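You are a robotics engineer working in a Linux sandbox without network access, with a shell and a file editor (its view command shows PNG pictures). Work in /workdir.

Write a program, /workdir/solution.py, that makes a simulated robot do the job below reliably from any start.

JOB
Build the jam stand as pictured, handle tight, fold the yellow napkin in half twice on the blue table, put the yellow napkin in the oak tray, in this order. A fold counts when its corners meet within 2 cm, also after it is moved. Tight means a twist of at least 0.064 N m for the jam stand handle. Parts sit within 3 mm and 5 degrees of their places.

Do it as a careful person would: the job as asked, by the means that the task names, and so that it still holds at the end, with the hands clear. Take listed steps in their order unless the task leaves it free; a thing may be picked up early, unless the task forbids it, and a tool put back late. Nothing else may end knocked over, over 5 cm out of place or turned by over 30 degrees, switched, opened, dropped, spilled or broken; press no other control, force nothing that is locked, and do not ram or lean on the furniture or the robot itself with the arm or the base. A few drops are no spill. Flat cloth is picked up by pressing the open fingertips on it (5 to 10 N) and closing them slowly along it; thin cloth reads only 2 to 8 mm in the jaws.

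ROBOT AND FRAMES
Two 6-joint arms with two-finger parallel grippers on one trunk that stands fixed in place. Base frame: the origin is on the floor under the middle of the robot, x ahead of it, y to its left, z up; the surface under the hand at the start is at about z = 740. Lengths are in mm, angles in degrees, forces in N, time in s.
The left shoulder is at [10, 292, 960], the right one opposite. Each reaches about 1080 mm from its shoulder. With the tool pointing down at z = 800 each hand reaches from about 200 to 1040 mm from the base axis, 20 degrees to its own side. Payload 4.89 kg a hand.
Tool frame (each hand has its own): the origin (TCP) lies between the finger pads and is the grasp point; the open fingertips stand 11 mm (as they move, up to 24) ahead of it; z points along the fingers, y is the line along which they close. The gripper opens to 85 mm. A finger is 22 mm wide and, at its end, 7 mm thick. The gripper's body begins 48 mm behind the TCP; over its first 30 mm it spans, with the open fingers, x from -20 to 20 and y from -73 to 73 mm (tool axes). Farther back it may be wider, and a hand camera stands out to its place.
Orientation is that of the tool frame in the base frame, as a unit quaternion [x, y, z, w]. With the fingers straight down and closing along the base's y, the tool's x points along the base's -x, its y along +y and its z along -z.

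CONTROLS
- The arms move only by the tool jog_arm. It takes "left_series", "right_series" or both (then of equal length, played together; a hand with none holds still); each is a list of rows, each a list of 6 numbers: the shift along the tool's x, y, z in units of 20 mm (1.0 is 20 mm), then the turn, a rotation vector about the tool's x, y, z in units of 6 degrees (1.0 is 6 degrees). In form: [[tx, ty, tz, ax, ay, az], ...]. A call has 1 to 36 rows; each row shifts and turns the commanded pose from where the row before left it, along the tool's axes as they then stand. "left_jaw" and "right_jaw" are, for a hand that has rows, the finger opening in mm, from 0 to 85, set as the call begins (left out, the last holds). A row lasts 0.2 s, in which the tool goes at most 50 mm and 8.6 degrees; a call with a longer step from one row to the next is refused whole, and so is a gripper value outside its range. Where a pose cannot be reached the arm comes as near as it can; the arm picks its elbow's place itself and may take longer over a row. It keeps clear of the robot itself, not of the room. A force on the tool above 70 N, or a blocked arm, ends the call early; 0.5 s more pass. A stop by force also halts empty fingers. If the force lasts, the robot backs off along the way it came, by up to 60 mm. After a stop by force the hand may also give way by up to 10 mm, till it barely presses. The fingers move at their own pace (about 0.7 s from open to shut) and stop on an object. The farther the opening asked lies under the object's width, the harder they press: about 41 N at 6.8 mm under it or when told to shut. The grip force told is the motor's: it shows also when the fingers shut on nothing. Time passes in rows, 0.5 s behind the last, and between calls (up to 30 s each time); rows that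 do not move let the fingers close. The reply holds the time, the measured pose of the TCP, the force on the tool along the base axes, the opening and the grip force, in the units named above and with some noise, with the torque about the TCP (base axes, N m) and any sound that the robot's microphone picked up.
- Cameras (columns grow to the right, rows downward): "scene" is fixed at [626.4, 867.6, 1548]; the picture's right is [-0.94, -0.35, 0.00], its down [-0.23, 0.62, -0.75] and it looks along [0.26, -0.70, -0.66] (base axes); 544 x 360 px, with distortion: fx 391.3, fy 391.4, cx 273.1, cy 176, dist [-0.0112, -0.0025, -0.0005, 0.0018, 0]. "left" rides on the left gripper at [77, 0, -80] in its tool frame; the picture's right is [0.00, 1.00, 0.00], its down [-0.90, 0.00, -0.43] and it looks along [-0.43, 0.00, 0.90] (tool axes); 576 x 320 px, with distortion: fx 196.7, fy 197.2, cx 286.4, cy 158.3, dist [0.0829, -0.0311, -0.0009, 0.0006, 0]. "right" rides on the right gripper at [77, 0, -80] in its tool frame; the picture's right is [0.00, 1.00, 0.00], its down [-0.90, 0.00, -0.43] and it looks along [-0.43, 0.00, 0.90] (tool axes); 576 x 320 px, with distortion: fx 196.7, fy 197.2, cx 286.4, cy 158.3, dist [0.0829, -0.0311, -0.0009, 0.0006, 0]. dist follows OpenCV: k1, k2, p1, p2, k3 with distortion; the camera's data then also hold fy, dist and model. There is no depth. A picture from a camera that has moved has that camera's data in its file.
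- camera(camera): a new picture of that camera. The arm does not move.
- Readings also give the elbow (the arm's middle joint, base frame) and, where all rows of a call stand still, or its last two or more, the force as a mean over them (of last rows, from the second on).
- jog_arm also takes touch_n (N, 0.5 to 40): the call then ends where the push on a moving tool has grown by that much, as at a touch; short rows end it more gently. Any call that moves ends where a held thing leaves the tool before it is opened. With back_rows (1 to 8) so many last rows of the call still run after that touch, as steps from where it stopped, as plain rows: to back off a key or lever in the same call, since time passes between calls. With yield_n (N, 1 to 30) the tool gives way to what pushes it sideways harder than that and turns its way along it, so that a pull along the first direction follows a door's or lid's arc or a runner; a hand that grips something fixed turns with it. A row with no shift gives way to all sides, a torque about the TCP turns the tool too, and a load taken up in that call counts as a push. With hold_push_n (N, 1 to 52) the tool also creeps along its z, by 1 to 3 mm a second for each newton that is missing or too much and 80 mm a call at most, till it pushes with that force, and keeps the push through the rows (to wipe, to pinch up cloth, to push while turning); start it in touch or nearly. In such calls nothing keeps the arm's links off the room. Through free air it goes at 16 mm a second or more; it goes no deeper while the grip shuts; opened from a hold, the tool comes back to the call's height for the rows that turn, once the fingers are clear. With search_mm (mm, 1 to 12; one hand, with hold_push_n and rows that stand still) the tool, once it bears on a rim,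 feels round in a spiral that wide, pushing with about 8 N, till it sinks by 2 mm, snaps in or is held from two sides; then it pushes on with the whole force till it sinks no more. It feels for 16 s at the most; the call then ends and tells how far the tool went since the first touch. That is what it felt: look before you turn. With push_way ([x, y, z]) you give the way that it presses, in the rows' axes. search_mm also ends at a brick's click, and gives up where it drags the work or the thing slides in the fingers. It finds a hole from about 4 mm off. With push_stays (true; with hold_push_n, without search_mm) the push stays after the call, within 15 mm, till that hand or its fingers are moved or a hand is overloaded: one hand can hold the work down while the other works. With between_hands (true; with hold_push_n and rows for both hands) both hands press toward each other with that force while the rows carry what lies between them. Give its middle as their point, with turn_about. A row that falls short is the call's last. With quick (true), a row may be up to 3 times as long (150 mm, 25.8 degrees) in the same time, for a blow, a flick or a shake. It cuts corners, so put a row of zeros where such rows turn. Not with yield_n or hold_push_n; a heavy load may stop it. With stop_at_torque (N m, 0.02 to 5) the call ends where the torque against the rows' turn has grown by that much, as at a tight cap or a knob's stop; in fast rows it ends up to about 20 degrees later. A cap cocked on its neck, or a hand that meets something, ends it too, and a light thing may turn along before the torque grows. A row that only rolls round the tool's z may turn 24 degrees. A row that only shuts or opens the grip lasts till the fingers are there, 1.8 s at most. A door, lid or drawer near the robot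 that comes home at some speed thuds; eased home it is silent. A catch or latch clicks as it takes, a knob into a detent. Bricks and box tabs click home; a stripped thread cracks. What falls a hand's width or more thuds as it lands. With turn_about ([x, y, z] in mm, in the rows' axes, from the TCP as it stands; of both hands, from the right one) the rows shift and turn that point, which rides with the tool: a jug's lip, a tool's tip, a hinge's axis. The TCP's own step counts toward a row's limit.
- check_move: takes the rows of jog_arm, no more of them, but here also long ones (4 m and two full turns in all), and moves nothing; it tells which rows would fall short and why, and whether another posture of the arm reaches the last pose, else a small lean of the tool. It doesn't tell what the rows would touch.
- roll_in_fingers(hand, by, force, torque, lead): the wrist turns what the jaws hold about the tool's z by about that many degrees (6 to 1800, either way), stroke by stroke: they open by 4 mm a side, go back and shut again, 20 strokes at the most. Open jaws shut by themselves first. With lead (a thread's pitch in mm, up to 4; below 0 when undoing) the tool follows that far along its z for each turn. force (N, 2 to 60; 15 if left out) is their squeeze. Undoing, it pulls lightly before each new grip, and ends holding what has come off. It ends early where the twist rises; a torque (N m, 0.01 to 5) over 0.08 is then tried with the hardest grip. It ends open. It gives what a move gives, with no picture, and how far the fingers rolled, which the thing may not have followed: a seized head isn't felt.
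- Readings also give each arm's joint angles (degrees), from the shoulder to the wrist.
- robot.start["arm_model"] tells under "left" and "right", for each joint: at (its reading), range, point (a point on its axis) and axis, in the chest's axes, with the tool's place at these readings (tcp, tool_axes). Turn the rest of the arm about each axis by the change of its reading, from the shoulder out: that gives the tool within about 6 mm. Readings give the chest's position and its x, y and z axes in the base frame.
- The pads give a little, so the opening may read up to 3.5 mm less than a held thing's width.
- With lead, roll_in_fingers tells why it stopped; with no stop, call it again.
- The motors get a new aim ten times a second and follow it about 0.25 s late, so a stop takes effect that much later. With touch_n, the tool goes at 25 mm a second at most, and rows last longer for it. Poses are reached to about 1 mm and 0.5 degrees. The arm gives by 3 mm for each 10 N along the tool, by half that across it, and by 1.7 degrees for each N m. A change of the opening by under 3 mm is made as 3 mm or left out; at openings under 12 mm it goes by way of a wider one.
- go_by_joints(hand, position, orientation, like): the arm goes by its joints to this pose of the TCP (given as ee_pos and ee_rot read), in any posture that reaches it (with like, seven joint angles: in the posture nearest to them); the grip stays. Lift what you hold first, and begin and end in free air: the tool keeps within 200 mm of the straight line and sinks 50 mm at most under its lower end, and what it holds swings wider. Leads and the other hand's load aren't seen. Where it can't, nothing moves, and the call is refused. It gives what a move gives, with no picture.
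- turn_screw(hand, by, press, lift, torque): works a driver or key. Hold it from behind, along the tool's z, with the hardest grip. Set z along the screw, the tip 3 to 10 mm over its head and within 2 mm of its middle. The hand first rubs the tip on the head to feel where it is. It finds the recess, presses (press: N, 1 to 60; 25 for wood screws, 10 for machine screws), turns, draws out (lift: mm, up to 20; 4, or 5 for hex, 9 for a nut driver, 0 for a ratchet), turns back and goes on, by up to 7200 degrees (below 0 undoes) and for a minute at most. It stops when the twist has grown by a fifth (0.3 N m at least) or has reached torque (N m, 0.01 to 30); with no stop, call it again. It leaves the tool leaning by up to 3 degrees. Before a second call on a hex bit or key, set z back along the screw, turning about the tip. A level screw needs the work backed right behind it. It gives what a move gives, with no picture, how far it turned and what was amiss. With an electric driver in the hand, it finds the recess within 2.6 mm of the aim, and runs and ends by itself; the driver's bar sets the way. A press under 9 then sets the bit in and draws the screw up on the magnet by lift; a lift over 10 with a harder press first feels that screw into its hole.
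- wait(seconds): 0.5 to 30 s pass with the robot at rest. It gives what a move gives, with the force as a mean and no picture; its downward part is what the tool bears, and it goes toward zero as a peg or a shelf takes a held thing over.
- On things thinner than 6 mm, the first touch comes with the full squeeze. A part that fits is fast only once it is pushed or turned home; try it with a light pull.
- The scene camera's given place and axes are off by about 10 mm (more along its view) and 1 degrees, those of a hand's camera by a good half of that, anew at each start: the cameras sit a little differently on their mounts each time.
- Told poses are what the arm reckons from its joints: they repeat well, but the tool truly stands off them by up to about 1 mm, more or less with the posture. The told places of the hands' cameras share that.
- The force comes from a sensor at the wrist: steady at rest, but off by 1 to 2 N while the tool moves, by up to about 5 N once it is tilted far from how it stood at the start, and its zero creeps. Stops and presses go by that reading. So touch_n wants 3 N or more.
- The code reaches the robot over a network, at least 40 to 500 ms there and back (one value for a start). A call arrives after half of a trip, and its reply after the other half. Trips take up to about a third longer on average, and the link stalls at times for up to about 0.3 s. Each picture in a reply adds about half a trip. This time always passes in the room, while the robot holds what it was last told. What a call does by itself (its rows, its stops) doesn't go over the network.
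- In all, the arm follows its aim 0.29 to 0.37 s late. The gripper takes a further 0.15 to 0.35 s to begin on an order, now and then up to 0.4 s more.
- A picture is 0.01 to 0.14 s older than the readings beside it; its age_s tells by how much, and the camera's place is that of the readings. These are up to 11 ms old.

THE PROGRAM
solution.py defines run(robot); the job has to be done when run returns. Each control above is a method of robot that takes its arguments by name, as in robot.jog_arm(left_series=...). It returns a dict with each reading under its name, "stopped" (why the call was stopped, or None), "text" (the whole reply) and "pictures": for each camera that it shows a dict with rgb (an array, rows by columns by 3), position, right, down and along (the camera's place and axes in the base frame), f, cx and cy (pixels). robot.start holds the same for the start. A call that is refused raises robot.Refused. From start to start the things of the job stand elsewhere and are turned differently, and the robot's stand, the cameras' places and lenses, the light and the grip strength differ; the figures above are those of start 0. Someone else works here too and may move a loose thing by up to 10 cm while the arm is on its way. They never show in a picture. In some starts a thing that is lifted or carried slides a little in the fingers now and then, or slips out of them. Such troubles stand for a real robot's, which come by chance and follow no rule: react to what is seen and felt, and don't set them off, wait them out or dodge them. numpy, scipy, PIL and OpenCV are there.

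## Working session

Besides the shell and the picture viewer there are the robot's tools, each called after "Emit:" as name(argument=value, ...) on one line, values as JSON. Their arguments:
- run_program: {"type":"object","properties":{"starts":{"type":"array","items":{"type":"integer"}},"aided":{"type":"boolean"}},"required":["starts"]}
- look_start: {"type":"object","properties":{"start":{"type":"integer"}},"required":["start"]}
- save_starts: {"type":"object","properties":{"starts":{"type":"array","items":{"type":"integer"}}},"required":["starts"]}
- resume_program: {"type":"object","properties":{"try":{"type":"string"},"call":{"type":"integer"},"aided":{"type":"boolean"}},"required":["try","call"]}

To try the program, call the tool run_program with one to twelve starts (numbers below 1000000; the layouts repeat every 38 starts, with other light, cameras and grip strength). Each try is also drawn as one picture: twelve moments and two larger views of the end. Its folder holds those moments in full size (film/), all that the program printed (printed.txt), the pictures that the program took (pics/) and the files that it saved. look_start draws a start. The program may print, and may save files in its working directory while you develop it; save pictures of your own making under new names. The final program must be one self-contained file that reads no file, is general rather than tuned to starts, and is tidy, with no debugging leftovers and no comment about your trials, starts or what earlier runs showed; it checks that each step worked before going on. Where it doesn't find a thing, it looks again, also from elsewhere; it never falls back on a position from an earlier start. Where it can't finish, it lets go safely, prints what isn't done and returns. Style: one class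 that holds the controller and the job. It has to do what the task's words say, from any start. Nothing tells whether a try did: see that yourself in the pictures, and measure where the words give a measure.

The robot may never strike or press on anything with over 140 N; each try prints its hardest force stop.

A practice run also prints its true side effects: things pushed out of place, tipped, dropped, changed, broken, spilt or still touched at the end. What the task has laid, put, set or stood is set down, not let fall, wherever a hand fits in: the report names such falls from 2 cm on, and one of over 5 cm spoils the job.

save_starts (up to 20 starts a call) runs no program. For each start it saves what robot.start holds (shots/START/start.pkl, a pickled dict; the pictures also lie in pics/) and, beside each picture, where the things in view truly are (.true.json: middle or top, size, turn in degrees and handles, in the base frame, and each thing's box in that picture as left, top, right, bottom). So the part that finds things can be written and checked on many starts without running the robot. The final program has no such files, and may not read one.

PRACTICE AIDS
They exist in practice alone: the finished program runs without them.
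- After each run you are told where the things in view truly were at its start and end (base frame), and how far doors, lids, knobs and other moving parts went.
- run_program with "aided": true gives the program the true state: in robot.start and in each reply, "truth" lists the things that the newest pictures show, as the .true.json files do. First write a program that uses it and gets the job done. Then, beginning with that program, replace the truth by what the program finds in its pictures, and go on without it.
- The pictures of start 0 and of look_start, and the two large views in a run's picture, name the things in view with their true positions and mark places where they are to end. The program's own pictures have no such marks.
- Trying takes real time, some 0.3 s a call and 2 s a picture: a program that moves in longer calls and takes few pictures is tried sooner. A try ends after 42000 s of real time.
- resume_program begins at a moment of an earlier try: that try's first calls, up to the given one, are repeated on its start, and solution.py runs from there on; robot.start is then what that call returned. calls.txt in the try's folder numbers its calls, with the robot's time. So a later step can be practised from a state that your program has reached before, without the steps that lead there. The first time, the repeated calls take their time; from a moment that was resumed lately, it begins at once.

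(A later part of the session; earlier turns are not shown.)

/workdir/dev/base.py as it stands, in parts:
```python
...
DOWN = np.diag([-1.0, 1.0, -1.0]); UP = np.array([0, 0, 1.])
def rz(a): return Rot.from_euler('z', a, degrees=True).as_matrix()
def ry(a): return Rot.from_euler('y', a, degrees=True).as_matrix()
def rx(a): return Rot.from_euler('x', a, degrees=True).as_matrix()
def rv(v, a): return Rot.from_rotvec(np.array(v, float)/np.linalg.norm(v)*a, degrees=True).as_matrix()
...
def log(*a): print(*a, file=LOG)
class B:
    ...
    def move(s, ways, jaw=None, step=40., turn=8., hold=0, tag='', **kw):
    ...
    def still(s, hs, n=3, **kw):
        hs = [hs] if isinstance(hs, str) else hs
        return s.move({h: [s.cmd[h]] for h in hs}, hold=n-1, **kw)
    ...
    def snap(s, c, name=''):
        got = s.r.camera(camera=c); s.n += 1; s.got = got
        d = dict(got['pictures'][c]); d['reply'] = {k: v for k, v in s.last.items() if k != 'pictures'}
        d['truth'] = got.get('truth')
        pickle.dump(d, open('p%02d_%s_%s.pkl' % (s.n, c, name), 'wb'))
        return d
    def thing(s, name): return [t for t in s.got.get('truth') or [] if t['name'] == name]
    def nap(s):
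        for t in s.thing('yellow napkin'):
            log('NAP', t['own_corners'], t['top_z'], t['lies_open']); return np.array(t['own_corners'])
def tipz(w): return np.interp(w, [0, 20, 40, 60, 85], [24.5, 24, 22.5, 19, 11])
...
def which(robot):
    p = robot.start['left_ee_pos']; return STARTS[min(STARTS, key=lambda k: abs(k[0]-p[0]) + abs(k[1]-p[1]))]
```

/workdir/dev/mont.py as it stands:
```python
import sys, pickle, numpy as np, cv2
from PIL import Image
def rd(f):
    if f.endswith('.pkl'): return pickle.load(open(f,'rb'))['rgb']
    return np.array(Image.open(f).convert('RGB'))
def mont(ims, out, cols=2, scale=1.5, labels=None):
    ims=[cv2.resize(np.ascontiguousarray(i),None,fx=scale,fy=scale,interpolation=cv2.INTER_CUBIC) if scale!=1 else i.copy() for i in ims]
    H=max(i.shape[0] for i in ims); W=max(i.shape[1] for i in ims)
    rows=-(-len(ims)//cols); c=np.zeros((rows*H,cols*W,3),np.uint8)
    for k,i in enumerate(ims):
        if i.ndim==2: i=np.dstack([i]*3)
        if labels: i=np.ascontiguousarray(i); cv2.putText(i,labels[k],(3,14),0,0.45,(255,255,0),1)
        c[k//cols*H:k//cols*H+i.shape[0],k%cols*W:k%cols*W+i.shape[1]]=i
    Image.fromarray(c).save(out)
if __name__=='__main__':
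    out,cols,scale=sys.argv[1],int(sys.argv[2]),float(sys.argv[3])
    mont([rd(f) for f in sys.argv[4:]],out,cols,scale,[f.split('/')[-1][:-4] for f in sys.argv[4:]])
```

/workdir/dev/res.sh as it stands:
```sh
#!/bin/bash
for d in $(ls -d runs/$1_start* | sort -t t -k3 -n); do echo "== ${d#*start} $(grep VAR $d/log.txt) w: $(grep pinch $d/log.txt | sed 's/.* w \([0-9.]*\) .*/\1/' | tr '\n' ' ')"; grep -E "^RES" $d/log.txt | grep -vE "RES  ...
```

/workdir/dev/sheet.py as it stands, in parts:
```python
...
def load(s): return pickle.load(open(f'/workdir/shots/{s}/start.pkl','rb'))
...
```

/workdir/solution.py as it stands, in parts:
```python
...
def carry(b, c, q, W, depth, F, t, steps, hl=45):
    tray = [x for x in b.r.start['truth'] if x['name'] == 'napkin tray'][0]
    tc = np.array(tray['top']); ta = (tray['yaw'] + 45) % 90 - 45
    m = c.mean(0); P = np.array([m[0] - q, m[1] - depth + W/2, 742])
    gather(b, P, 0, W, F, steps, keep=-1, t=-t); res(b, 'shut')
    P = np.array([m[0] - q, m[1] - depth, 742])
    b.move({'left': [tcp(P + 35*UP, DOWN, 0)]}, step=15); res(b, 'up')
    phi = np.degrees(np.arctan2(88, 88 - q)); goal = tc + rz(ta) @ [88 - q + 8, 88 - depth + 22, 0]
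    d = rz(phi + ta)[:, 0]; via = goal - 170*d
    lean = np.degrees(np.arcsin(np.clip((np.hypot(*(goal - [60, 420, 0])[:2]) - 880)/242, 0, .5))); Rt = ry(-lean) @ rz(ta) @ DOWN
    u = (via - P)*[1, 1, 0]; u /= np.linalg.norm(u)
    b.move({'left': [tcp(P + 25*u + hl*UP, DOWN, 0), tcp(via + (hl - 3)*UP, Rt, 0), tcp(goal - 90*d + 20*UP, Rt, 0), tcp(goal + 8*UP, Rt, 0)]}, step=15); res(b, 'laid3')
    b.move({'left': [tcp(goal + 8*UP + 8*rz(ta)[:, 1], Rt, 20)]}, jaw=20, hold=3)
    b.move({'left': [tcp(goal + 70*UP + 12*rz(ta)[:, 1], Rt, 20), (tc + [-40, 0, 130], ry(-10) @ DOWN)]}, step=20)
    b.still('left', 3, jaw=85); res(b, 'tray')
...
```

View /workdir/view/a.png

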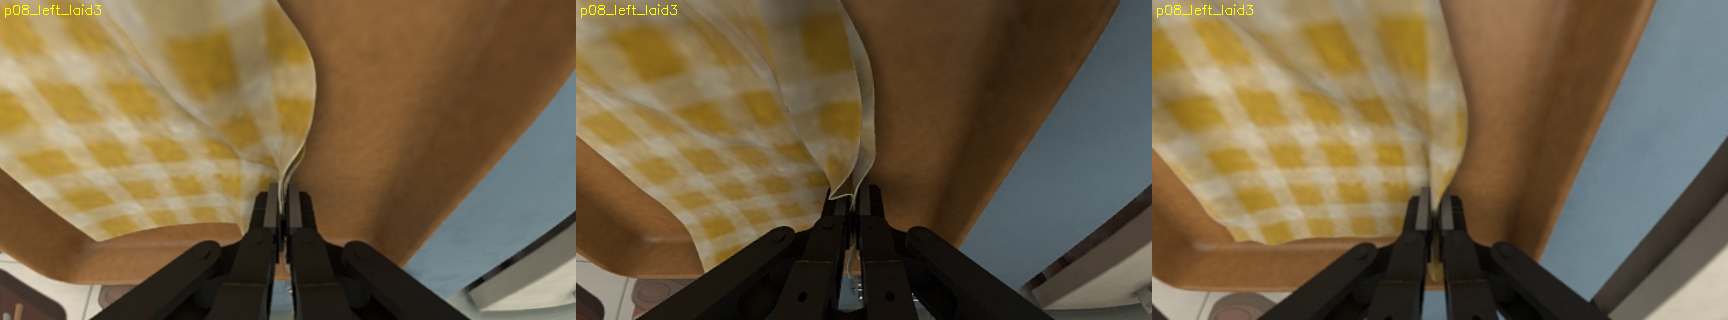

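```bash
cd /workdir
cat > dev/nap10.py <<'EOF'
HS = ['left', 'right']; SG = {'left': 1, 'right': -1}; XE = 605
def tcp(pt, R, w=0): return np.array(pt, float) - R @ np.array([0, 0, tipz(w)]), R
def spread(c): return max(np.linalg.norm(a-b) for a in c for b in c)
def res(b, name, cam='left'):
    b.pic = b.snap(cam, name); c = b.nap()
    if c is None: log('RES', name, 'not seen'); return
    d = (c - c[2]); t = b.thing('yellow napkin')[0]
    log('RES %-6s %3.0f  C%s A%s B%s D%s top %d %.2f' % (name, spread(c), c[2].round().astype(int), d[0].round().astype(int), d[1].round().astype(int), d[3].round().astype(int), t['top_z'], t['lies_open'])); return c.astype(float)
def pinch(b, P, R, W, F, top=70):
    hs = list(P)
    b.move({h: [tcp(P[h] + top*UP, R[h], W), tcp(P[h] + 4*UP, R[h], W)] for h in hs}, jaw=W, step=30)
    b.still(hs, 4, hold_push_n=F, tag='press')
    b.still(hs, 4, jaw=0, hold_push_n=F, tag='pinch')
R0 = {h: rz(-SG[h]*90) @ DOWN for h in HS}
def fold1(b, over, Y=25, tl=25):
    A, Bc, C, D = b.nap().astype(float)
    ex = (D-A+C-Bc); ex /= np.linalg.norm(ex); ey = np.cross(UP, ex); yaw = np.degrees(np.arctan2(ex[1], ex[0]))
    mid = (A+Bc+C+D)/4; half = np.linalg.norm(A+D-Bc-C)/4 - 16; L = np.linalg.norm(D+C-A-Bc)/4
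    b.move({h: [(np.array([780, 25 + SG[h]*220, 950]), R0[h])] for h in HS})
    pinch(b, {h: mid + SG[h]*half*ey for h in HS}, {h: rz(yaw) @ R0[h] for h in HS}, 30, 8)
    def at(h, c, z, a, t): return tcp(np.r_[c[:2], 741 + z] + SG[h]*half*rz(a)[:, 1], rz(a) @ ry(t) @ R0[h])
    def path(pts, **kw): b.move({h: [at(h, *x) for x in pts] for h in HS}, **kw)
    end = XE - over + L - 16
    path([(mid, 20, yaw, 0), (mid, L + 10, yaw, 0), ([XE - 30, Y], L + 10, 0, 0)], step=25, hold=2)
    path([([XE - 30, Y], L - 80, 0, 0), ([XE + 20, Y], L - 95, 0, tl*.3), ([XE + 85, Y], 45, 0, tl*.8), ([end, Y], 10, 0, tl)], step=15)
    return np.array([end, Y - half, 741]), half, L
def fold2(b, E, half, L, over, peak=105, rel=0, inset=16, slack=8, tl=25):
    Y = E[1] + half
    hs = HS if rel else ['left']
    b.still(hs, 3, jaw=25)
    b.move({h: [(b.cmd[h][0] - 25*b.cmd[h][1][:, 2] + 10*UP, None), (b.cmd[h][0] + 90*UP, None)] for h in hs}, step=30)
    Rf = ry(-90) @ R0['left']
    b.move({'left': [([640, 130, 860], ry(-30) @ R0['left']), ([540, 100, 830], ry(-70) @ R0['left'])]}, jaw=60); c = res(b, 'fold1')
    if rel: pinch(b, {'right': E + [rel, 0, 0]}, {'right': R0['right']}, 36, 8, top=40); E = E + [rel, 0, 0]
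    y0 = (c[1, 1] + c[2, 1])/2 + inset; y1 = (c[0, 1] + c[3, 1])/2 - inset
    b.move({'left': [tcp([545, y0, 760], Rf), tcp([555, y0, 734], Rf), tcp([XE - 4, y0, 734], Rf), tcp([XE - 4, y0, 742], Rf)]}, step=30); res(b, 'open')
    b.still('left', 4, jaw=0, tag='pinch'); res(b, 'shut')
    way = {'left': [], 'right': []}; N = 12
    for k in range(1, N + 1):
        a = 180*k/N; u = (1 - np.cos(np.radians(a)))/2; z = peak*np.sin(np.radians(a)); s = np.sin(np.radians(a))
        way['left'].append(tcp([XE - 4, y0 + (y1 - y0)*u, 742 + z + 10*k/N], rx(-a) @ Rf))
        way['right'].append(tcp([E[0] - slack*s, E[1] + 2*half*u, 751 + z], rv([1, -1, 0], 12*u) @ ry(0 if rel else tl*max(0, 1 - k/4)) @ rz(-a) @ R0['right']))
    b.move({h: way[h][:6] for h in HS}, step=20); res(b, 'mid', 'scene')
    b.move({h: way[h][6:] for h in HS}, step=20); res(b, 'laid2')
    b.still(HS, 3, jaw={'left': 20, 'right': 22})
    b.move({'left': [(b.cmd['left'][0] + [-45, 0, 0], None), (b.cmd['left'][0] + [-60, 0, 60], None)], 'right': [(b.cmd['right'][0] + 30*UP, None), (b.cmd['right'][0] + [-40, -60, 100], None)]}, step=15)
    return res(b, 'fold2', 'right')
def carry(b, c, two=True, q=20, hl=70, turn=0):
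    tray = [x for x in b.r.start['truth'] if x['name'] == 'napkin tray'][0]
    tc = np.array(tray['top']); ta = (tray['yaw'] + 45) % 90 - 45
    y = c[:, 1].mean(); off = {'left': 88 - q, 'right': -88 + 24}; Y = y - 88; hs = HS if two else ['left']
    def at(h, x, y, z, p, a=0): return tcp(np.array([x, y, z]) + off[h]*rz(a)[:, 1], rz(a) @ ry(-p) @ rx(-SG[h]*14*two) @ R0[h])
    def path(pts, **kw): b.move({h: [at(h, *x) for x in pts] for h in hs}, **kw)
    b.move({'left': [([510, y + 60, 820], rx(-90) @ ry(-90) @ R0['left']), ([510, y + 60, 820], ry(-90) @ R0['left'])], 'right': [([640, -60, 880], DOWN), ([560, -150, 880], ry(-45) @ R0['right'])]}, jaw=60, turn=8)
    path([(545, Y, 790, 90), (555, Y, 734, 90), (XE - 5, Y, 734, 90), (XE - 5, Y, 743, 90)], step=30); res(b, 'open3')
    b.still(hs, 4, jaw=0, tag='pinch')
    G = tc + rz(ta) @ [88 - 12, 88 - q + 8, 0]; d = rz(42 + ta)[:, 0]
    lean = np.degrees(np.arcsin(np.clip((np.hypot(*(G - [60, 420, 0])[:2]) - 880)/242, 0, .5))); Rt = ry(-lean) @ rz(ta) @ R0['left']
    if two:
        path([(XE - 5, Y, 790, 70), (XE + 20, Y, 915, 10), (XE + 20, Y, 915, 0)], step=20, hold=2); res(b, 'hang3', 'scene')
        path([(XE + 30, Y, 890, 0), (XE + 75, Y, 850, 0), (XE + 160, Y, 785, 0), (XE + 190, Y, 760, 0)], step=20)
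        b.still('right', 3, jaw=22); b.move({'right': [(b.cmd['right'][0] + [10, 0, 60], None), ([600, -200, 900], None)]}, step=30); res(b, 'laid3', 'scene')
        S = np.array([XE + 190, Y + off['left'], 741]); way = [tcp(S + [5, 25, hl], R0['left'])]
    else:
        S = np.array([XE - 5, Y + off['left'], 741]); Rf = ry(-45) @ R0['left']
        way = [tcp(S + [-25, 15, 30], Rf), tcp(S + [-25, 60, hl], rz(-30) @ Rf)]; Rt = ry(-lean) @ rz(ta - 90) @ R0['left']
        G = tc + rz(ta) @ [88 - q + 8, 88 - 12, 0]; d = rz(48 + ta)[:, 0]
    b.move({'left': way + [tcp(G - 170*d + (hl - 4)*UP, Rt), tcp(G - 90*d + 30*UP, Rt), tcp(G + 8*UP, Rt)]}, step=15); res(b, 'laid4')
    b.move({'left': [tcp(G + 8*UP + 6*d, Rt, 20)]}, jaw=20, hold=3)
    b.move({'left': [tcp(G + 70*UP + 12*d, Rt, 20), (tc + [-40, 0, 130], ry(-10) @ DOWN)]}, step=20)
    b.still('left', 3, jaw=85); res(b, 'tray')
EOF
cat > dev/e10.py <<'EOF'
def run(robot):
    b = B(robot)
    v = {0: (28, {}, {}), 1: (28, dict(peak=125), {}), 4: (22, dict(peak=85, rel=-2), {}), 8: (34, dict(rel=4, slack=15), dict(q=30)), 11: (28, dict(slack=0), dict(two=False)), 14: (28, dict(inset=24), dict(hl=85))}[which(robot)]
    log('VAR', v); E, half, L = fold1(b, v[0]); c = fold2(b, E, half, L, v[0], **v[1]); carry(b, c, **v[2])
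EOF
cat dev/base.py dev/nap10.py dev/e10.py > solution.py
cat > dev/dry.py <<'EOF'
"""kinematic dry run of solution.py against a fake robot: reports unreachable rows / joint limits"""
import sys, os, pickle, json, numpy as np
sys.path.insert(0, '/workdir/dev'); from kin import Arm
from scipy.spatial.transform import Rotation as Rot
class Fake:
    def __init__(s, n, truth):
        s.start = pickle.load(open(f'/workdir/shots/{n}/start.pkl', 'rb')); s.truth = truth; s.start['truth'] = truth(s); s.k = 0; s.t = 0
        s.arm = {h: Arm(s.start, h) for h in ('left', 'right')}; s.q = {h: s.arm[h].q0.copy() for h in s.arm}
        s.p = {h: (np.array(s.start[h+'_ee_pos'], float), Rot.from_quat(s.start[h+'_ee_rot']).as_matrix()) for h in s.arm}
    def reply(s):
        d = {k: v for k, v in s.start.items() if k != 'pictures'}; d.update(stopped=None, text='', time_s=round(s.t, 1))
        for h in s.arm: d[h+'_ee_pos'] = s.p[h][0].round(1).tolist(); d[h+'_ee_rot'] = Rot.from_matrix(s.p[h][1]).as_quat().tolist()
        return d
    def jog_arm(s, **a):
        s.k += 1; n = max(len(a.get(h+'_series', [])) for h in s.arm); s.t += .2*n + .8; bad = {}; near = 1e9
        for i in range(n):
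            W = {}
            for h in s.arm:
                if h+'_series' in a:
                    r = np.array(a[h+'_series'][i]); p, R = s.p[h]; s.p[h] = p + R@r[:3]*20, R@Rot.from_rotvec(r[3:]*6, degrees=True).as_matrix()
                    q, ok = s.arm[h].ik(*s.p[h], s.q[h]); lim = (q < s.arm[h].lim[:, 0]) | (q > s.arm[h].lim[:, 1]); jump = np.abs(q - s.q[h]).max(); s.q[h] = q
                    if not ok or lim.any() or q[2] < 12 or jump > 25: bad.setdefault(h, (i, ok, s.p[h][0].round(), q.round(), round(jump)))
                x, R, P, A = s.arm[h].fk(s.q[h]); W[h] = np.vstack([np.linspace(P[j], P[j+1], 6) for j in range(2, 5)] + [np.linspace(P[5], x - 90*R[:, 2], 5)])
                low = W[h][W[h][:, 0] > 560][:, 2].min(initial=1e9)
                if low < 800: bad.setdefault(h+'low', (i, round(low)))
            near = min(near, np.linalg.norm(W['left'][:, None] - W['right'][None], axis=2).min())
        if bad or near < 170: print('call', s.k, bad, 'near', round(near))
        return s.reply()
    def camera(s, camera): return {'pictures': {camera: s.start['pictures'][camera]}, 'truth': s.truth(s)}
def dry(n, truth):
    os.makedirs('/tmp/dry', exist_ok=True); os.chdir('/tmp/dry'); g = {}; exec(open('/workdir/solution.py').read(), g); f = Fake(n, truth); g['run'](f); print(n, 'time', f.t)
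EOF
cat > /tmp/d10.py <<'EOF'
import sys,json; sys.path.insert(0,'/workdir/dev'); from dry import *
for n in (0,4,8,11):
    T=json.load(open(f'/workdir/shots/{n}/pics/000_scene.true.json')); T=T if isinstance(T,list) else T['things']
    def truth(f):
        t=[dict(x) for x in T]; k=getattr(f,'k',0)
        for x in t:
            if x['name']=='yellow napkin' and k>5: x['own_corners']=[[580,201,735],[580,-151 if k<14 else 201,735],[580,-151 if k<14 else 201,735],[580,201,735]]
        return t
    dry(n,truth)
EOF
python3 /tmp/d10.py
```

```text
call 13 {'left': (6, True, array([576., 138., 824.]), array([ 26.,  69., 115., 274., 116.,  45.]), 7)} near 251
call 14 {'left': (0, True, array([576., 185., 752.]), array([ 19.,  80., 112., 282., 109.,  90.]), 0)} near 251
call 15 {'left': (0, True, array([561., 185., 752.]), array([ 20.,  80., 114., 284., 110.,  90.]), 2)} near 237
call 16 {'left': (0, True, array([516., 191., 813.]), array([ 22.,  73., 125., 288., 112.,  83.]), 7)} near 279
call 17 {'left': (0, True, array([511., 252., 816.]), array([  7.,  76., 132., 298.,  95., -90.]), 1)} near 187
call 18 {'left': (0, True, array([576., 187., 743.]), array([  8.,  82., 115., 288.,  84., -90.]), 0)} near 187
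call 19 {'left': (0, True, array([577., 187., 761.]), array([  8.,  76., 122., 281.,  84., -89.]), 6)} near 187
0 time 79.19999999999997
call 16 {'left': (6, True, array([576., 138., 810.]), array([ 26.,  71., 114., 275., 116.,  45.]), 8)} near 254
call 17 {'left': (0, True, array([576., 185., 752.]), array([ 19.,  80., 112., 282., 109.,  90.]), 0)} near 254
call 18 {'left': (0, True, array([561., 185., 752.]), array([ 20.,  80., 114., 284., 110.,  90.]), 2)} near 240
call 19 {'left': (0, True, array([516., 191., 813.]), array([ 22.,  73., 125., 288., 112.,  83.]), 7)} near 280
call 20 {'left': (0, True, array([511., 252., 816.]), array([  7.,  76., 132., 298.,  95., -90.]), 1)} near 187
call 21 {'left': (0, True, array([576., 187., 743.]), array([  8.,  82., 115., 288.,  84., -90.]), 0)} near 187
call 22 {'left': (0, True, array([577., 187., 761.]), array([  8.,  76., 122., 281.,  84., -89.]), 6)} near 187
4 time 83.39999999999998
call 16 {'left': (6, True, array([576., 138., 824.]), array([ 26.,  69., 115., 274., 116.,  45.]), 7)} near 250
call 17 {'left': (0, True, array([576., 185., 752.]), array([ 19.,  80., 112., 282., 109.,  90.]), 0)} near 250
call 18 {'left': (0, True, array([561., 185., 752.]), array([ 20.,  80., 114., 284., 110.,  90.]), 2)} near 236
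call 19 {'left': (0, True, array([516., 191., 813.]), array([ 22.,  73., 125., 288., 112.,  83.]), 7)} near 278
call 20 {'left': (0, True, array([511., 250., 816.]), array([  7.,  76., 132., 298.,  96., -90.]), 1)} near 177
call 21 {'left': (0, True, array([576., 177., 743.]), array([ 10.,  82., 115., 287.,  86., -90.]), 0)} near 178
call 22 {'left': (0, True, array([577., 177., 761.]), array([ 10.,  76., 121., 280.,  86., -89.]), 6)} near 177
8 time 83.39999999999999
call 13 {'left': (6, True, array([576., 138., 824.]), array([ 26.,  69., 115., 274., 116.,  45.]), 7)} near 251
call 14 {'left': (0, True, array([576., 185., 752.]), array([ 19.,  80., 112., 282., 109.,  90.]), 0)} near 251
call 15 {'left': (0, True, array([561., 185., 752.]), array([ 20.,  80., 114., 284., 110.,  90.]), 2)} near 237
call 16 {'left': (0, True, array([516., 191., 813.]), array([ 22.,  73., 125., 288., 112.,  83.]), 7)} near 279
call 17 {'left': (0, True, array([513., 234., 810.]), array([ 13.,  76., 129., 295., 103., -90.]), 6)} near 371
call 18 {'left': (0, True, array([575., 181., 743.]), array([ 19.,  81., 111., 282., 109., -90.]), 0)} near 387
call 19 {'left': (0, True, array([572., 183., 751.]), array([ 19.,  76., 118., 275., 109., -87.]), 7)} near 353
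call 20 {'left': (0, True, array([876., 411., 793.]), array([  -9.,   55.,   60.,  115.,   90., -182.]), 2)} near 621
call 21 {'left': (0, True, array([917., 469., 777.]), array([ -12.,   63.,   47.,  110.,   90., -185.]), 1)} near 667
call 22 {'left': (0, True, array([917., 470., 793.]), array([ -12.,   62.,   46.,  108.,   90., -185.]), 2)} near 564
11 time 71.19999999999999
```

```bash
cd /workdir && python3 - <<'EOF'
import sys,pickle,numpy as np,os; sys.path.insert(0,'dev'); from kin import Arm
os.chdir('/tmp'); from base import *
st=pickle.load(open('/workdir/shots/0/start.pkl','rb')); a=Arm(st,'left'); print(a.lim.T, a.q0); print(a.fk(a.q0)[2])
for h in ('left','right'):
  a=Arm(st,h); R0=rz(-90 if h=='left' else 90)@DOWN
  for y in ((-135,25,190,230) if h=='left' else (-135,25,60,190)):
    o=[]
    for pitch in (0,10,20,30,40):
        q=a.q0
        for k in range(1,7): q,ok=a.ik(np.array([601,y,742])-24*(ry(-(90-pitch))@R0)[:,2],ry(-(90-pitch)*k/6)@rz((-90 if h=='left' else 90)*k/6)@DOWN,q)
        o.append(round(q[3]))
    print(h,y,o,q)
EOF
```

```text
[[-170.  -95.    2.  -66. -170. -175.]
 [ 170.  112.  164.  273.  170.  175.]] [21.4 13.2 86.4 99.7 90.  21.4]
[[  59.9  420.1  960.1]
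 [   9.6  291.6  960.1]
 [ 147.7  378.2 1373.9]
 [ 507.6  237.4 1308.2]
 [ 461.3  119.1 1308.2]
 [ 554.5   82.6 1208.3]]
left -135 [242, 230, 216, 202, 189] [ 46.8  57.7  91.8 188.7 124.  -55.6]
left 25 [264, 252, 239, 225, 210] [ 34.6  51.8 113.9 210.2 115.8 -66.1]
left 190 [283, 273, 261, 247, 230] [ 15.1  50.7 130.6 230.3 101.6 -80.1]
left 230 [287, 278, 266, 251, 234] [  9.2  51.  133.6 234.3  97.  -84.1]
right -135 [277, 266, 254, 240, 224] [ 22.5  50.5 125.8 224.1 107.1 -75.1]
right 25 [257, 245, 232, 218, 204] [ 39.   53.1 107.7 203.7 118.8 -62.6]
right 60 [253, 240, 227, 213, 199] [ 41.7  54.3 103.  199.  120.6 -60.2]
right 190 [234, 221, 208, 194, 181] [ 50.   60.8  82.6 181.  125.9 -52.6]
```

```bash
cd /workdir && python3 - <<'EOF'
s=open('dev/nap10.py').read()
s=s.replace("def fold2(","""def faces(b, Y, R, name, W=50):
    way = {}
    for h in Y:
        n = R[h][:, 1]*np.sign(R[h][2, 1]); x = XE - 4 - 11*abs(R[h][0, 0])
        way[h] = [tcp(np.array([px, Y[h], z]) + n*W/2, R[h], W) for px, z in ((545, 760), (555, 708), (x, 708), (x, 730))]
    b.move(way, jaw=W, step=30); res(b, name)
    b.move({h: [tcp([XE - 4 - 11*abs(R[h][0, 0]), Y[h], 744], R[h])] for h in Y}, jaw=0, step=4, hold=2, tag='pinch')
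def fold2(""")
s=s.replace("Rf = ry(-90) @ R0['left']\n","Rf = ry(-70) @ R0['left']\n")
s=s.replace("([540, 100, 830], ry(-70) @ R0['left'])","([560, 60, 830], ry(-60) @ R0['left'])")
a=s.index("    b.move({'left': [tcp([545, y0, 760]"); e=s.index("    way = {'left': [], 'right': []}")
s=s[:a]+"    faces(b, {'left': y0}, {'left': Rf}, 'open'); res(b, 'shut')\n"+s[e:]
s=s.replace("742 + z + 10*k/N], rx(-a) @ Rf)","744 + z + 9*k/N], Rf @ rz(-a))")
s=s.replace("(b.cmd['left'][0] + [-60, 0, 60], None)","(b.cmd['left'][0] + [-50, 0, 60], None)")
a=s.index("    b.move({'left': [([510, y + 60"); e=s.index("    G = tc + rz(ta) @ [88 - 12")
s=s[:a]+"""    Rb = b.cmd['left'][1]; Rl = ry(-65) @ R0['left']
    b.move({'left': [([530, y, 820], Rl @ rz(-90*(2 - two))), ([530, y, 820], Rl @ rz(-180*(1 - two)))], 'right': [([640, -60, 880], DOWN), ([560, -150, 880], ry(-45) @ R0['right'])]}, jaw=50, turn=8)
    faces(b, {h: Y + off[h] for h in hs}, {h: at(h, 0, 0, 0, 65)[1] if two else Rb for h in hs}, 'open3')
"""+s[e:]
s=s.replace("(XE - 5, Y, 790, 70)","(XE - 5, Y, 790, 50)")
s=s.replace("Rf = ry(-45) @ R0['left']","Rf = ry(-45) @ R0['right']").replace("rz(ta - 90) @ R0['left']","rz(ta) @ DOWN")
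open('dev/nap10.py','w').write(s)
EOF
cat dev/base.py dev/nap10.py dev/e10.py > solution.py; python3 /tmp/d10.py; cat > /tmp/chk.py <<'EOF'
import sys,os; sys.path.insert(0,'/workdir/dev'); os.chdir('/tmp')
from base import *
Rf=ry(-70)@rz(-90)@DOWN
for a in (0,90,180): print((Rf@rz(-a))[:,0], (Rf@rz(-a))[:,2])
print(rv([1,-1,0],12)@DOWN[:,2], ry(25)@DOWN[:,2], rx(-14)@DOWN[:,2])
EOF
python3 /tmp/chk.py
```

```text
0 time 79.39999999999998
4 time 83.59999999999998
8 time 83.6
11 time 68.2
[-0.  1. -0.] [ 0.9  0.  -0.3]
[-0.3  0.  -0.9] [ 0.9  0.  -0.3]
[ 0. -1.  0.] [ 0.9  0.  -0.3]
[ 0.1  0.1 -1. ] [-0.4  0.  -0.9] [ 0.  -0.2 -1. ]
```

Emit:
run_program(starts=[0,1,4,8,11,14], aided=true)

```text
start 0: the program ran to its end; ended at 92 s after 37 calls; force stops 0; side effects: none; picture: runs/016_start0/film.png
truly, at the start (base frame, mm): jam stand base middle [686.0, -294.0, 755.0], turned -94.0 degrees; marmalade pot middle [827.0, -198.0, 770.0], turned -97.0 degrees; jam pot lid middle [920.0, -272.0, 754.0], turned -82.0 degrees; raspberry jam pot middle [796.0, -308.0, 770.0], turned -99.0 degrees; jam pot lid middle [918.0, -349.0, 754.0], turned -91.0 degrees; jam spoon middle [822.0, -463.0, 804.0], turned -94.0 degrees; jam spoon middle [874.0, -467.0, 804.0], turned -94.0 degrees; jam stand handle middle [1033.0, -222.0, 751.0], turned -166.0 degrees; yellow napkin middle [835.0, 25.0, 741.0], its own corners [[637.0, 177.0, 741.0], [679.0, -172.0, 741.0], [1034.0, -129.0, 741.0], [991.0, 221.0, 741.0]], 99% lying open; blue table top [960.0, 20.0, 740.0], turned -90.0 degrees; napkin tray top [903.0, 428.0, 745.0], turned -87.0 degrees; spoon block middle [848.0, -465.0, 751.0], turned -94.0 degrees
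truly, at the end (base frame, mm): jam stand base middle [686.0, -294.0, 755.0], turned -94.0 degrees; marmalade pot middle [827.0, -198.0, 770.0], turned -97.0 degrees; jam pot lid middle [920.0, -272.0, 754.0], turned -82.0 degrees; raspberry jam pot middle [796.0, -308.0, 770.0], turned -99.0 degrees; jam pot lid middle [918.0, -349.0, 754.0], turned -91.0 degrees; jam spoon middle [822.0, -463.0, 804.0], turned -94.0 degrees; jam spoon middle [874.0, -467.0, 804.0], turned -94.0 degrees; jam stand handle middle [1033.0, -222.0, 751.0], turned -166.0 degrees; yellow napkin middle [935.0, 457.0, 751.0], its own corners [[972.0, 526.0, 760.0], [1019.0, 542.0, 767.0], [1018.0, 554.0, 768.0], [968.0, 513.0, 750.0]], 23% lying open; blue table top [960.0, 20.0, 740.0], turned -90.0 degrees; napkin tray top [903.0, 428.0, 745.0], turned -87.0 degrees; oak tray middle [903.0, 428.0, 757.0], turned -87.0 degrees; leaflet middle [1162.0, 207.0, 873.0], turned -92.0 degrees; toast rack middle [1210.0, 520.0, 800.0], turned -78.0 degrees; spoon block middle [848.0, -465.0, 751.0], turned -94.0 degrees

start 1: the program ran to its end; ended at 92 s after 37 calls; force stops 0; side effects: none; picture: runs/016_start1/film.png
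truly, at the start (base frame, mm): jam stand base middle [704.0, -285.0, 755.0], turned -93.0 degrees; marmalade pot middle [822.0, -205.0, 770.0], turned -96.0 degrees; jam pot lid middle [928.0, -221.0, 754.0], turned -99.0 degrees; raspberry jam pot middle [800.0, -281.0, 770.0], turned -88.0 degrees; jam pot lid middle [888.0, -361.0, 754.0], turned -81.0 degrees; jam spoon middle [851.0, -464.0, 804.0], turned -98.0 degrees; jam spoon middle [903.0, -471.0, 804.0], turned -98.0 degrees; jam stand handle middle [1040.0, -272.0, 751.0], turned -144.0 degrees; yellow napkin middle [835.0, 25.0, 741.0], its own corners [[637.0, 177.0, 741.0], [679.0, -172.0, 741.0], [1034.0, -129.0, 741.0], [991.0, 221.0, 741.0]], 99% lying open; blue table top [960.0, 20.0, 740.0], turned -90.0 degrees; napkin tray top [812.0, 425.0, 745.0], turned -91.0 degrees
truly, at the end (base frame, mm): jam stand base middle [704.0, -285.0, 755.0], turned -93.0 degrees; marmalade pot middle [822.0, -205.0, 770.0], turned -96.0 degrees; jam pot lid middle [928.0, -221.0, 754.0], turned -99.0 degrees; raspberry jam pot middle [800.0, -281.0, 770.0], turned -88.0 degrees; jam pot lid middle [888.0, -361.0, 754.0], turned -81.0 degrees; jam spoon middle [851.0, -464.0, 804.0], turned -98.0 degrees; jam spoon middle [903.0, -471.0, 804.0], turned -98.0 degrees; jam stand handle middle [1040.0, -272.0, 751.0], turned -144.0 degrees; yellow napkin middle [842.0, 447.0, 750.0], its own corners [[893.0, 525.0, 763.0], [935.0, 531.0, 753.0], [935.0, 536.0, 750.0], [888.0, 520.0, 755.0]], 24% lying open; blue table top [960.0, 20.0, 740.0], turned -90.0 degrees; napkin tray top [812.0, 425.0, 745.0], turned -91.0 degrees; oak tray middle [812.0, 425.0, 757.0], turned -91.0 degrees; spoon block middle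 [877.0, -468.0, 751.0], turned -98.0 degrees

start 4: the program ran to its end; ended at 99 s after 40 calls; force stops 0; side effects: none; picture: runs/016_start4/film.png
truly, at the start (base frame, mm): jam stand base middle [682.0, -297.0, 755.0], turned -92.0 degrees; marmalade pot middle [806.0, -239.0, 770.0], turned -96.0 degrees; jam pot lid middle [882.0, -289.0, 754.0], turned -87.0 degrees; raspberry jam pot middle [808.0, -329.0, 770.0], turned -89.0 degrees; jam pot lid middle [963.0, -352.0, 754.0], turned -106.0 degrees; jam spoon middle [852.0, -455.0, 804.0], turned -90.0 degrees; jam spoon middle [904.0, -455.0, 804.0], turned -90.0 degrees; jam stand handle middle [955.0, -234.0, 751.0], turned -169.0 degrees; yellow napkin middle [835.0, 25.0, 741.0], its own corners [[637.0, 177.0, 741.0], [679.0, -172.0, 741.0], [1034.0, -129.0, 741.0], [991.0, 221.0, 741.0]], 99% lying open; blue table top [960.0, 20.0, 740.0], turned -90.0 degrees; napkin tray top [763.0, 411.0, 745.0], turned -86.0 degrees; spoon block middle [878.0, -455.0, 751.0], turned -90.0 degrees; oak tray middle [763.0, 411.0, 757.0], turned -86.0 degrees
truly, at the end (base frame, mm): jam stand base middle [682.0, -297.0, 755.0], turned -92.0 degrees; marmalade pot middle [806.0, -239.0, 770.0], turned -96.0 degrees; jam pot lid middle [882.0, -289.0, 754.0], turned -87.0 degrees; raspberry jam pot middle [808.0, -329.0, 770.0], turned -89.0 degrees; jam pot lid middle [963.0, -352.0, 754.0], turned -106.0 degrees; jam spoon middle [852.0, -455.0, 804.0], turned -90.0 degrees; jam spoon middle [904.0, -455.0, 804.0], turned -90.0 degrees; jam stand handle middle [955.0, -234.0, 751.0], turned -169.0 degrees; yellow napkin middle [783.0, 439.0, 752.0], its own corners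 [[870.0, 506.0, 749.0], [838.0, 530.0, 760.0], [872.0, 526.0, 746.0], [869.0, 504.0, 751.0]], 23% lying open; blue table top [960.0, 20.0, 740.0], turned -90.0 degrees; napkin tray top [763.0, 411.0, 745.0], turned -86.0 degrees; oak tray middle [763.0, 411.0, 757.0], turned -86.0 degrees; spoon block middle [878.0, -455.0, 751.0], turned -90.0 degrees

start 8: the program ran to its end; ended at 95 s after 40 calls; force stops 0; side effects: none; picture: runs/016_start8/film.png
truly, at the start (base frame, mm): jam stand base middle [673.0, -339.0, 755.0], turned -94.0 degrees; marmalade pot middle [803.0, -200.0, 770.0], turned -80.0 degrees; jam pot lid middle [854.0, -296.0, 754.0], turned -84.0 degrees; raspberry jam pot middle [774.0, -337.0, 770.0], turned -84.0 degrees; jam pot lid middle [942.0, -409.0, 754.0], turned -97.0 degrees; jam spoon middle [779.0, -446.0, 804.0], turned -89.0 degrees; jam spoon middle [831.0, -445.0, 804.0], turned -89.0 degrees; jam stand handle middle [963.0, -209.0, 751.0], turned 178.0 degrees; yellow napkin middle [835.0, 25.0, 741.0], its own corners [[637.0, 177.0, 741.0], [679.0, -172.0, 741.0], [1034.0, -129.0, 741.0], [991.0, 221.0, 741.0]], 99% lying open; blue table top [960.0, 20.0, 740.0], turned -90.0 degrees; napkin tray top [955.0, 385.0, 745.0], turned -91.0 degrees; spoon block middle [805.0, -446.0, 751.0], turned -89.0 degrees
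truly, at the end (base frame, mm): jam stand base middle [673.0, -339.0, 755.0], turned -94.0 degrees; marmalade pot middle [803.0, -200.0, 770.0], turned -80.0 degrees; jam pot lid middle [854.0, -296.0, 754.0], turned -84.0 degrees; raspberry jam pot middle [774.0, -337.0, 770.0], turned -84.0 degrees; jam pot lid middle [942.0, -409.0, 754.0], turned -97.0 degrees; jam spoon middle [779.0, -446.0, 804.0], turned -89.0 degrees; jam spoon middle [831.0, -445.0, 804.0], turned -89.0 degrees; jam stand handle middle [963.0, -209.0, 751.0], turned 178.0 degrees; yellow napkin middle [1004.0, 409.0, 751.0], its own corners [[1031.0, 485.0, 757.0], [1077.0, 481.0, 775.0], [1079.0, 500.0, 772.0], [1020.0, 483.0, 752.0]], 21% lying open; blue table top [960.0, 20.0, 740.0], turned -90.0 degrees; napkin tray top [955.0, 385.0, 745.0], turned -91.0 degrees; oak tray middle [955.0, 385.0, 757.0], turned -91.0 degrees; toast rack middle [1210.0, 520.0, 800.0], turned -78.0 degrees; spoon block middle [805.0, -446.0, 751.0], turned -89.0 degrees; leaflet middle [1204.0, 140.0, 873.0], turned -90.0 degrees

start 11: the program ran to its end; ended at 78 s after 32 calls; force stops 0; side effects: none; picture: runs/016_start11/film.png
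truly, at the start (base frame, mm): jam stand base middle [690.0, -272.0, 755.0], turned -93.0 degrees; marmalade pot middle [802.0, -249.0, 770.0], turned -91.0 degrees; jam pot lid middle [879.0, -261.0, 754.0], turned -98.0 degrees; raspberry jam pot middle [794.0, -324.0, 770.0], turned -94.0 degrees; jam pot lid middle [919.0, -349.0, 754.0], turned -99.0 degrees; jam spoon middle [717.0, -423.0, 804.0], turned -80.0 degrees; jam spoon middle [768.0, -414.0, 804.0], turned -80.0 degrees; jam stand handle middle [952.0, -220.0, 751.0], turned -175.0 degrees; yellow napkin middle [835.0, 25.0, 741.0], its own corners [[637.0, 177.0, 741.0], [679.0, -172.0, 741.0], [1034.0, -129.0, 741.0], [991.0, 221.0, 741.0]], 99% lying open; blue table top [960.0, 20.0, 740.0], turned -90.0 degrees; napkin tray top [847.0, 379.0, 745.0], turned -83.0 degrees; spoon block middle [743.0, -419.0, 751.0], turned -80.0 degrees; oak tray middle [847.0, 379.0, 757.0], turned -83.0 degrees
truly, at the end (base frame, mm): jam stand base middle [690.0, -272.0, 755.0], turned -93.0 degrees; marmalade pot middle [802.0, -249.0, 770.0], turned -91.0 degrees; jam pot lid middle [879.0, -261.0, 754.0], turned -98.0 degrees; raspberry jam pot middle [794.0, -324.0, 770.0], turned -94.0 degrees; jam pot lid middle [919.0, -349.0, 754.0], turned -99.0 degrees; jam spoon middle [717.0, -423.0, 804.0], turned -80.0 degrees; jam spoon middle [768.0, -414.0, 804.0], turned -80.0 degrees; jam stand handle middle [952.0, -220.0, 751.0], turned -175.0 degrees; yellow napkin middle [862.0, 418.0, 752.0], its own corners [[925.0, 491.0, 746.0], [942.0, 498.0, 773.0], [943.0, 499.0, 775.0], [911.0, 457.0, 746.0]], 24% lying open; blue table top [960.0, 20.0, 740.0], turned -90.0 degrees; napkin tray top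 [847.0, 379.0, 745.0], turned -83.0 degrees; oak tray middle [847.0, 379.0, 757.0], turned -83.0 degrees; spoon block middle [743.0, -419.0, 751.0], turned -80.0 degrees; toast rack middle [1210.0, 520.0, 800.0], turned -78.0 degrees; leaflet middle [1206.0, 164.0, 873.0], turned -90.0 degrees

start 14: the program ran to its end; ended at 97 s after 37 calls; force stops 0; side effects: none; picture: runs/016_start14/film.png
truly, at the start (base frame, mm): jam stand base middle [679.0, -344.0, 755.0], turned -82.0 degrees; marmalade pot middle [793.0, -217.0, 770.0], turned -98.0 degrees; jam pot lid middle [948.0, -251.0, 754.0], turned -58.0 degrees; raspberry jam pot middle [788.0, -316.0, 770.0], turned -92.0 degrees; jam pot lid middle [950.0, -341.0, 754.0], turned -105.0 degrees; jam spoon middle [873.0, -445.0, 804.0], turned -107.0 degrees; jam spoon middle [922.0, -460.0, 804.0], turned -107.0 degrees; jam stand handle middle [1070.0, -228.0, 751.0], turned -163.0 degrees; yellow napkin middle [835.0, 25.0, 741.0], its own corners [[637.0, 177.0, 741.0], [679.0, -172.0, 741.0], [1034.0, -129.0, 741.0], [991.0, 221.0, 741.0]], 99% lying open; blue table top [960.0, 20.0, 740.0], turned -90.0 degrees; napkin tray top [941.0, 431.0, 745.0], turned -82.0 degrees
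truly, at the end (base frame, mm): jam stand base middle [679.0, -344.0, 755.0], turned -82.0 degrees; marmalade pot middle [793.0, -217.0, 770.0], turned -98.0 degrees; jam pot lid middle [948.0, -251.0, 754.0], turned -58.0 degrees; raspberry jam pot middle [788.0, -316.0, 770.0], turned -92.0 degrees; jam pot lid middle [950.0, -341.0, 754.0], turned -105.0 degrees; jam spoon middle [873.0, -445.0, 804.0], turned -107.0 degrees; jam spoon middle [922.0, -460.0, 804.0], turned -107.0 degrees; jam stand handle middle [1070.0, -228.0, 751.0], turned -163.0 degrees; yellow napkin middle [981.0, 469.0, 752.0], its own corners [[984.0, 543.0, 755.0], [1014.0, 545.0, 763.0], [1010.0, 565.0, 775.0], [981.0, 534.0, 753.0]], 20% lying open; blue table top [960.0, 20.0, 740.0], turned -90.0 degrees; napkin tray top [941.0, 431.0, 745.0], turned -82.0 degrees; oak tray middle [941.0, 431.0, 757.0], turned -82.0 degrees; toast rack middle [1210.0, 520.0, 800.0], turned -78.0 degrees; leaflet middle [1204.0, 140.0, 873.0], turned -90.0 degrees; spoon block middle [897.0, -453.0, 751.0], turned -107.0 degrees
```

```bash
cd /workdir; bash dev/res.sh 016 'xx'; python3 dev/mont.py view/a.png 4 0.8 runs/016_start0/p*.pkl
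```

```text
== 0 VAR (28, {}, {}) w: 2.4 2.4 2.1 3.6 2.7 
fold1 358 C[582 -155 726] A[3 358 -11] B[-3 2 5] D[4 356 -12] top 761 0.47
open 359 C[579 -155 737] A[7 358 -22] B[-1 2 1] D[8 356 -23] top 761 0.48
shut 358 C[577 -153 751] A[8 356 -36] B[-1 2 1] D[9 354 -37] top 761 0.48
mid 241 C[582 23 876] A[2 178 -162] B[-3 1 -4] D[3 176 -162] top 876 0.29
laid2 43 C[579 205 761] A[0 -2 -42] B[-1 -8 -1] D[1 -5 -43] top 762 0.21
fold2 37 C[565 225 728] A[16 -25 -19] B[-2 -8 6] D[17 -27 -19] top 768 0.25
open3 49 C[563 226 746] A[30 -25 -13] B[1 -8 6] D[37 -28 -16] top 769 0.25
hang3 67 C[627 235 957] A[-3 -34 -34] B[-2 -15 1] D[-3 -50 -45] top 958 0.06
laid3 66 C[797 234 802] A[-3 -34 -33] B[-3 -14 1] D[-3 -49 -44] top 803 0.21
laid4 64 C[966 541 804] A[6 -25 -38] B[0 -14 1] D[8 -37 -51] top 805 0.20
tray 67 C[1018 554 768] A[-46 -28 -8] B[1 -12 -1] D[-50 -41 -18] top 777 0.23
== 1 VAR (28, {'peak': 125}, {}) w: 2.0 2.8 2.0 4.4 3.2 
fold1 359 C[582 -155 724] A[1 359 -7] B[-4 3 4] D[2 355 -9] top 760 0.48
open 359 C[577 -154 739] A[7 358 -22] B[-1 3 2] D[8 355 -24] top 760 0.48
shut 359 C[577 -153 754] A[8 357 -38] B[-2 3 1] D[8 354 -39] top 760 0.49
mid 251 C[584 24 899] A[-6 169 -185] B[-4 1 -5] D[-5 166 -185] top 899 0.27
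laid2 50 C[577 204 763] A[0 -11 -48] B[-2 -9 0] D[0 -14 -48] top 765 0.25
fold2 24 C[575 206 724] A[3 -15 -15] B[-1 -6 -1] D[4 -18 -16] top 759 0.25
open3 39 C[570 209 753] A[23 -18 -21] B[-1 -5 -4] D[26 -21 -21] top 759 0.25
hang3 34 C[626 209 950] A[-3 -17 -26] B[-2 -4 -1] D[-2 -20 -28] top 950 0.05
laid3 34 C[797 209 795] A[-3 -17 -25] B[-3 -4 -1] D[-3 -20 -27] top 795 0.21
laid4 33 C[891 524 795] A[-4 -11 -27] B[-3 -4 0] D[-3 -13 -30] top 795 0.20
tray 50 C[935 536 750] A[-42 -11 13] B[0 -5 3] D[-47 -16 5] top 783 0.24
== 4 VAR (22, {'peak': 85, 'rel': -2}, {}) w: 2.0 2.4 2.0 2.0 3.6 2.7 
fold1 360 C[584 -154 730] A[-1 360 6] B[-3 2 7] D[0 359 5] top 757 0.50
open 359 C[596 -160 741] A[-17 358 -7] B[3 0 1] D[-16 357 -8] top 758 0.49
shut 360 C[596 -161 746] A[-17 359 -12] B[3 1 0] D[-16 358 -13] top 758 0.49
mid 212 C[604 27 858] A[-25 170 -124] B[2 1 -4] D[-25 169 -125] top 858 0.31
laid2 34 C[596 216 755] A[-18 -19 -19] B[2 -5 -3] D[-18 -20 -20] top 767 0.25
fold2 41 C[579 216 736] A[-3 -20 -11] B[23 8 5] D[-2 -21 -11] top 773 0.25
open3 42 C[580 216 734] A[-9 -20 7] B[22 8 7] D[-6 -21 5] top 773 0.25
hang3 42 C[623 218 936] A[2 -22 7] B[0 6 -24] D[1 -23 6] top 943 0.06
laid3 42 C[794 218 781] A[1 -22 8] B[4 5 -24] D[1 -23 7] top 789 0.22
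laid4 39 C[828 513 779] A[7 -21 4] B[2 10 -16] D[6 -23 4] top 783 0.21
tray 41 C[872 526 746] A[-2 -20 3] B[-34 4 14] D[-3 -22 5] top 773 0.23
== 8 VAR (34, {'rel': 4, 'slack': 15}, {'q': 30}) w: 2.0 2.0 2.0 2.0 4.0 4.0 
fold1 360 C[591 -155 712] A[-4 360 2] B[-6 2 3] D[-4 358 1] top 745 0.46
open 359 C[583 -159 736] A[1 358 -23] B[-1 1 1] D[1 356 -24] top 753 0.47
shut 357 C[580 -157 751] A[3 355 -38] B[0 1 0] D[3 354 -39] top 753 0.48
mid 240 C[587 24 879] A[-5 173 -166] B[-1 1 -3] D[-5 172 -167] top 879 0.28
laid2 48 C[580 210 760] A[0 -12 -44] B[0 -6 -1] D[1 -14 -46] top 767 0.24
fold2 40 C[567 211 734] A[14 -15 -29] B[2 -12 8] D[15 -17 -30] top 760 0.24
open3 41 C[568 209 740] A[31 -12 -16] B[3 -10 9] D[31 -15 -20] top 764 0.24
hang3 62 C[624 217 953] A[-1 -21 -42] B[-1 -22 -3] D[-8 -22 -57] top 953 0.06
laid3 57 C[800 217 797] A[-7 -20 -39] B[-6 -22 -1] D[-19 -22 -49] top 798 0.19
laid4 49 C[1016 487 798] A[13 -11 -38] B[-1 -21 -5] D[2 -11 -48] top 798 0.17
tray 65 C[1079 500 772] A[-48 -15 -15] B[-2 -19 3] D[-59 -17 -20] top 783 0.21
== 11 VAR (28, {'slack': 0}, {'two': False}) w: 2.0 2.3 2.0 3.5 
fold1 359 C[582 -155 724] A[1 359 -4] B[-3 3 5] D[2 358 -5] top 761 0.47
open 360 C[581 -155 735] A[5 359 -19] B[-1 2 0] D[5 357 -20] top 761 0.47
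shut 357 C[576 -152 750] A[9 355 -34] B[-1 1 1] D[9 353 -35] top 761 0.48
mid 237 C[581 25 875] A[2 174 -161] B[-3 1 -4] D[3 171 -162] top 875 0.30
laid2 48 C[576 206 760] A[3 -12 -45] B[-2 -8 0] D[3 -14 -46] top 763 0.24
fold2 36 C[578 213 722] A[10 -21 -24] B[1 -3 0] D[11 -23 -25] top 759 0.24
open3 43 C[578 213 738] A[21 -22 -24] B[0 -4 0] D[22 -25 -27] top 759 0.25
laid4 58 C[941 467 791] A[-21 4 -46] B[-3 1 -4] D[-32 -14 -46] top 792 0.22
tray 60 C[943 499 775] A[-18 -8 -29] B[-1 -1 -2] D[-32 -42 -29] top 785 0.24
== 14 VAR (28, {'inset': 24}, {'hl': 85}) w: 2.0 2.0 2.0 3.5 4.3 
fold1 359 C[583 -156 727] A[2 359 -12] B[-4 2 5] D[3 357 -13] top 762 0.47
open 360 C[580 -156 735] A[5 359 -20] B[-1 3 2] D[6 357 -21] top 762 0.48
shut 359 C[579 -154 752] A[6 357 -36] B[-2 2 1] D[6 355 -37] top 762 0.49
mid 245 C[587 24 884] A[-2 178 -169] B[-3 1 -5] D[-2 176 -170] top 884 0.29
laid2 44 C[579 207 759] A[4 -5 -42] B[-2 -8 -1] D[4 -7 -43] top 763 0.22
fold2 24 C[573 213 712] A[12 -12 -10] B[0 -12 1] D[14 -15 -12] top 762 0.23
open3 38 C[572 216 737] A[27 -15 -15] B[14 -14 -1] D[28 -18 -18] top 765 0.23
hang3 65 C[622 222 955] A[1 -19 -45] B[1 -23 -26] D[-4 -24 -60] top 956 0.06
laid3 58 C[794 222 800] A[-1 -18 -44] B[-1 -23 -25] D[-13 -23 -52] top 800 0.19
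laid4 49 C[985 546 799] A[15 -8 -44] B[11 -17 -27] D[3 -14 -47] top 799 0.19
tray 48 C[1010 565 775] A[-26 -22 -20] B[4 -20 -12] D[-29 -31 -22] top 790 0.20
```

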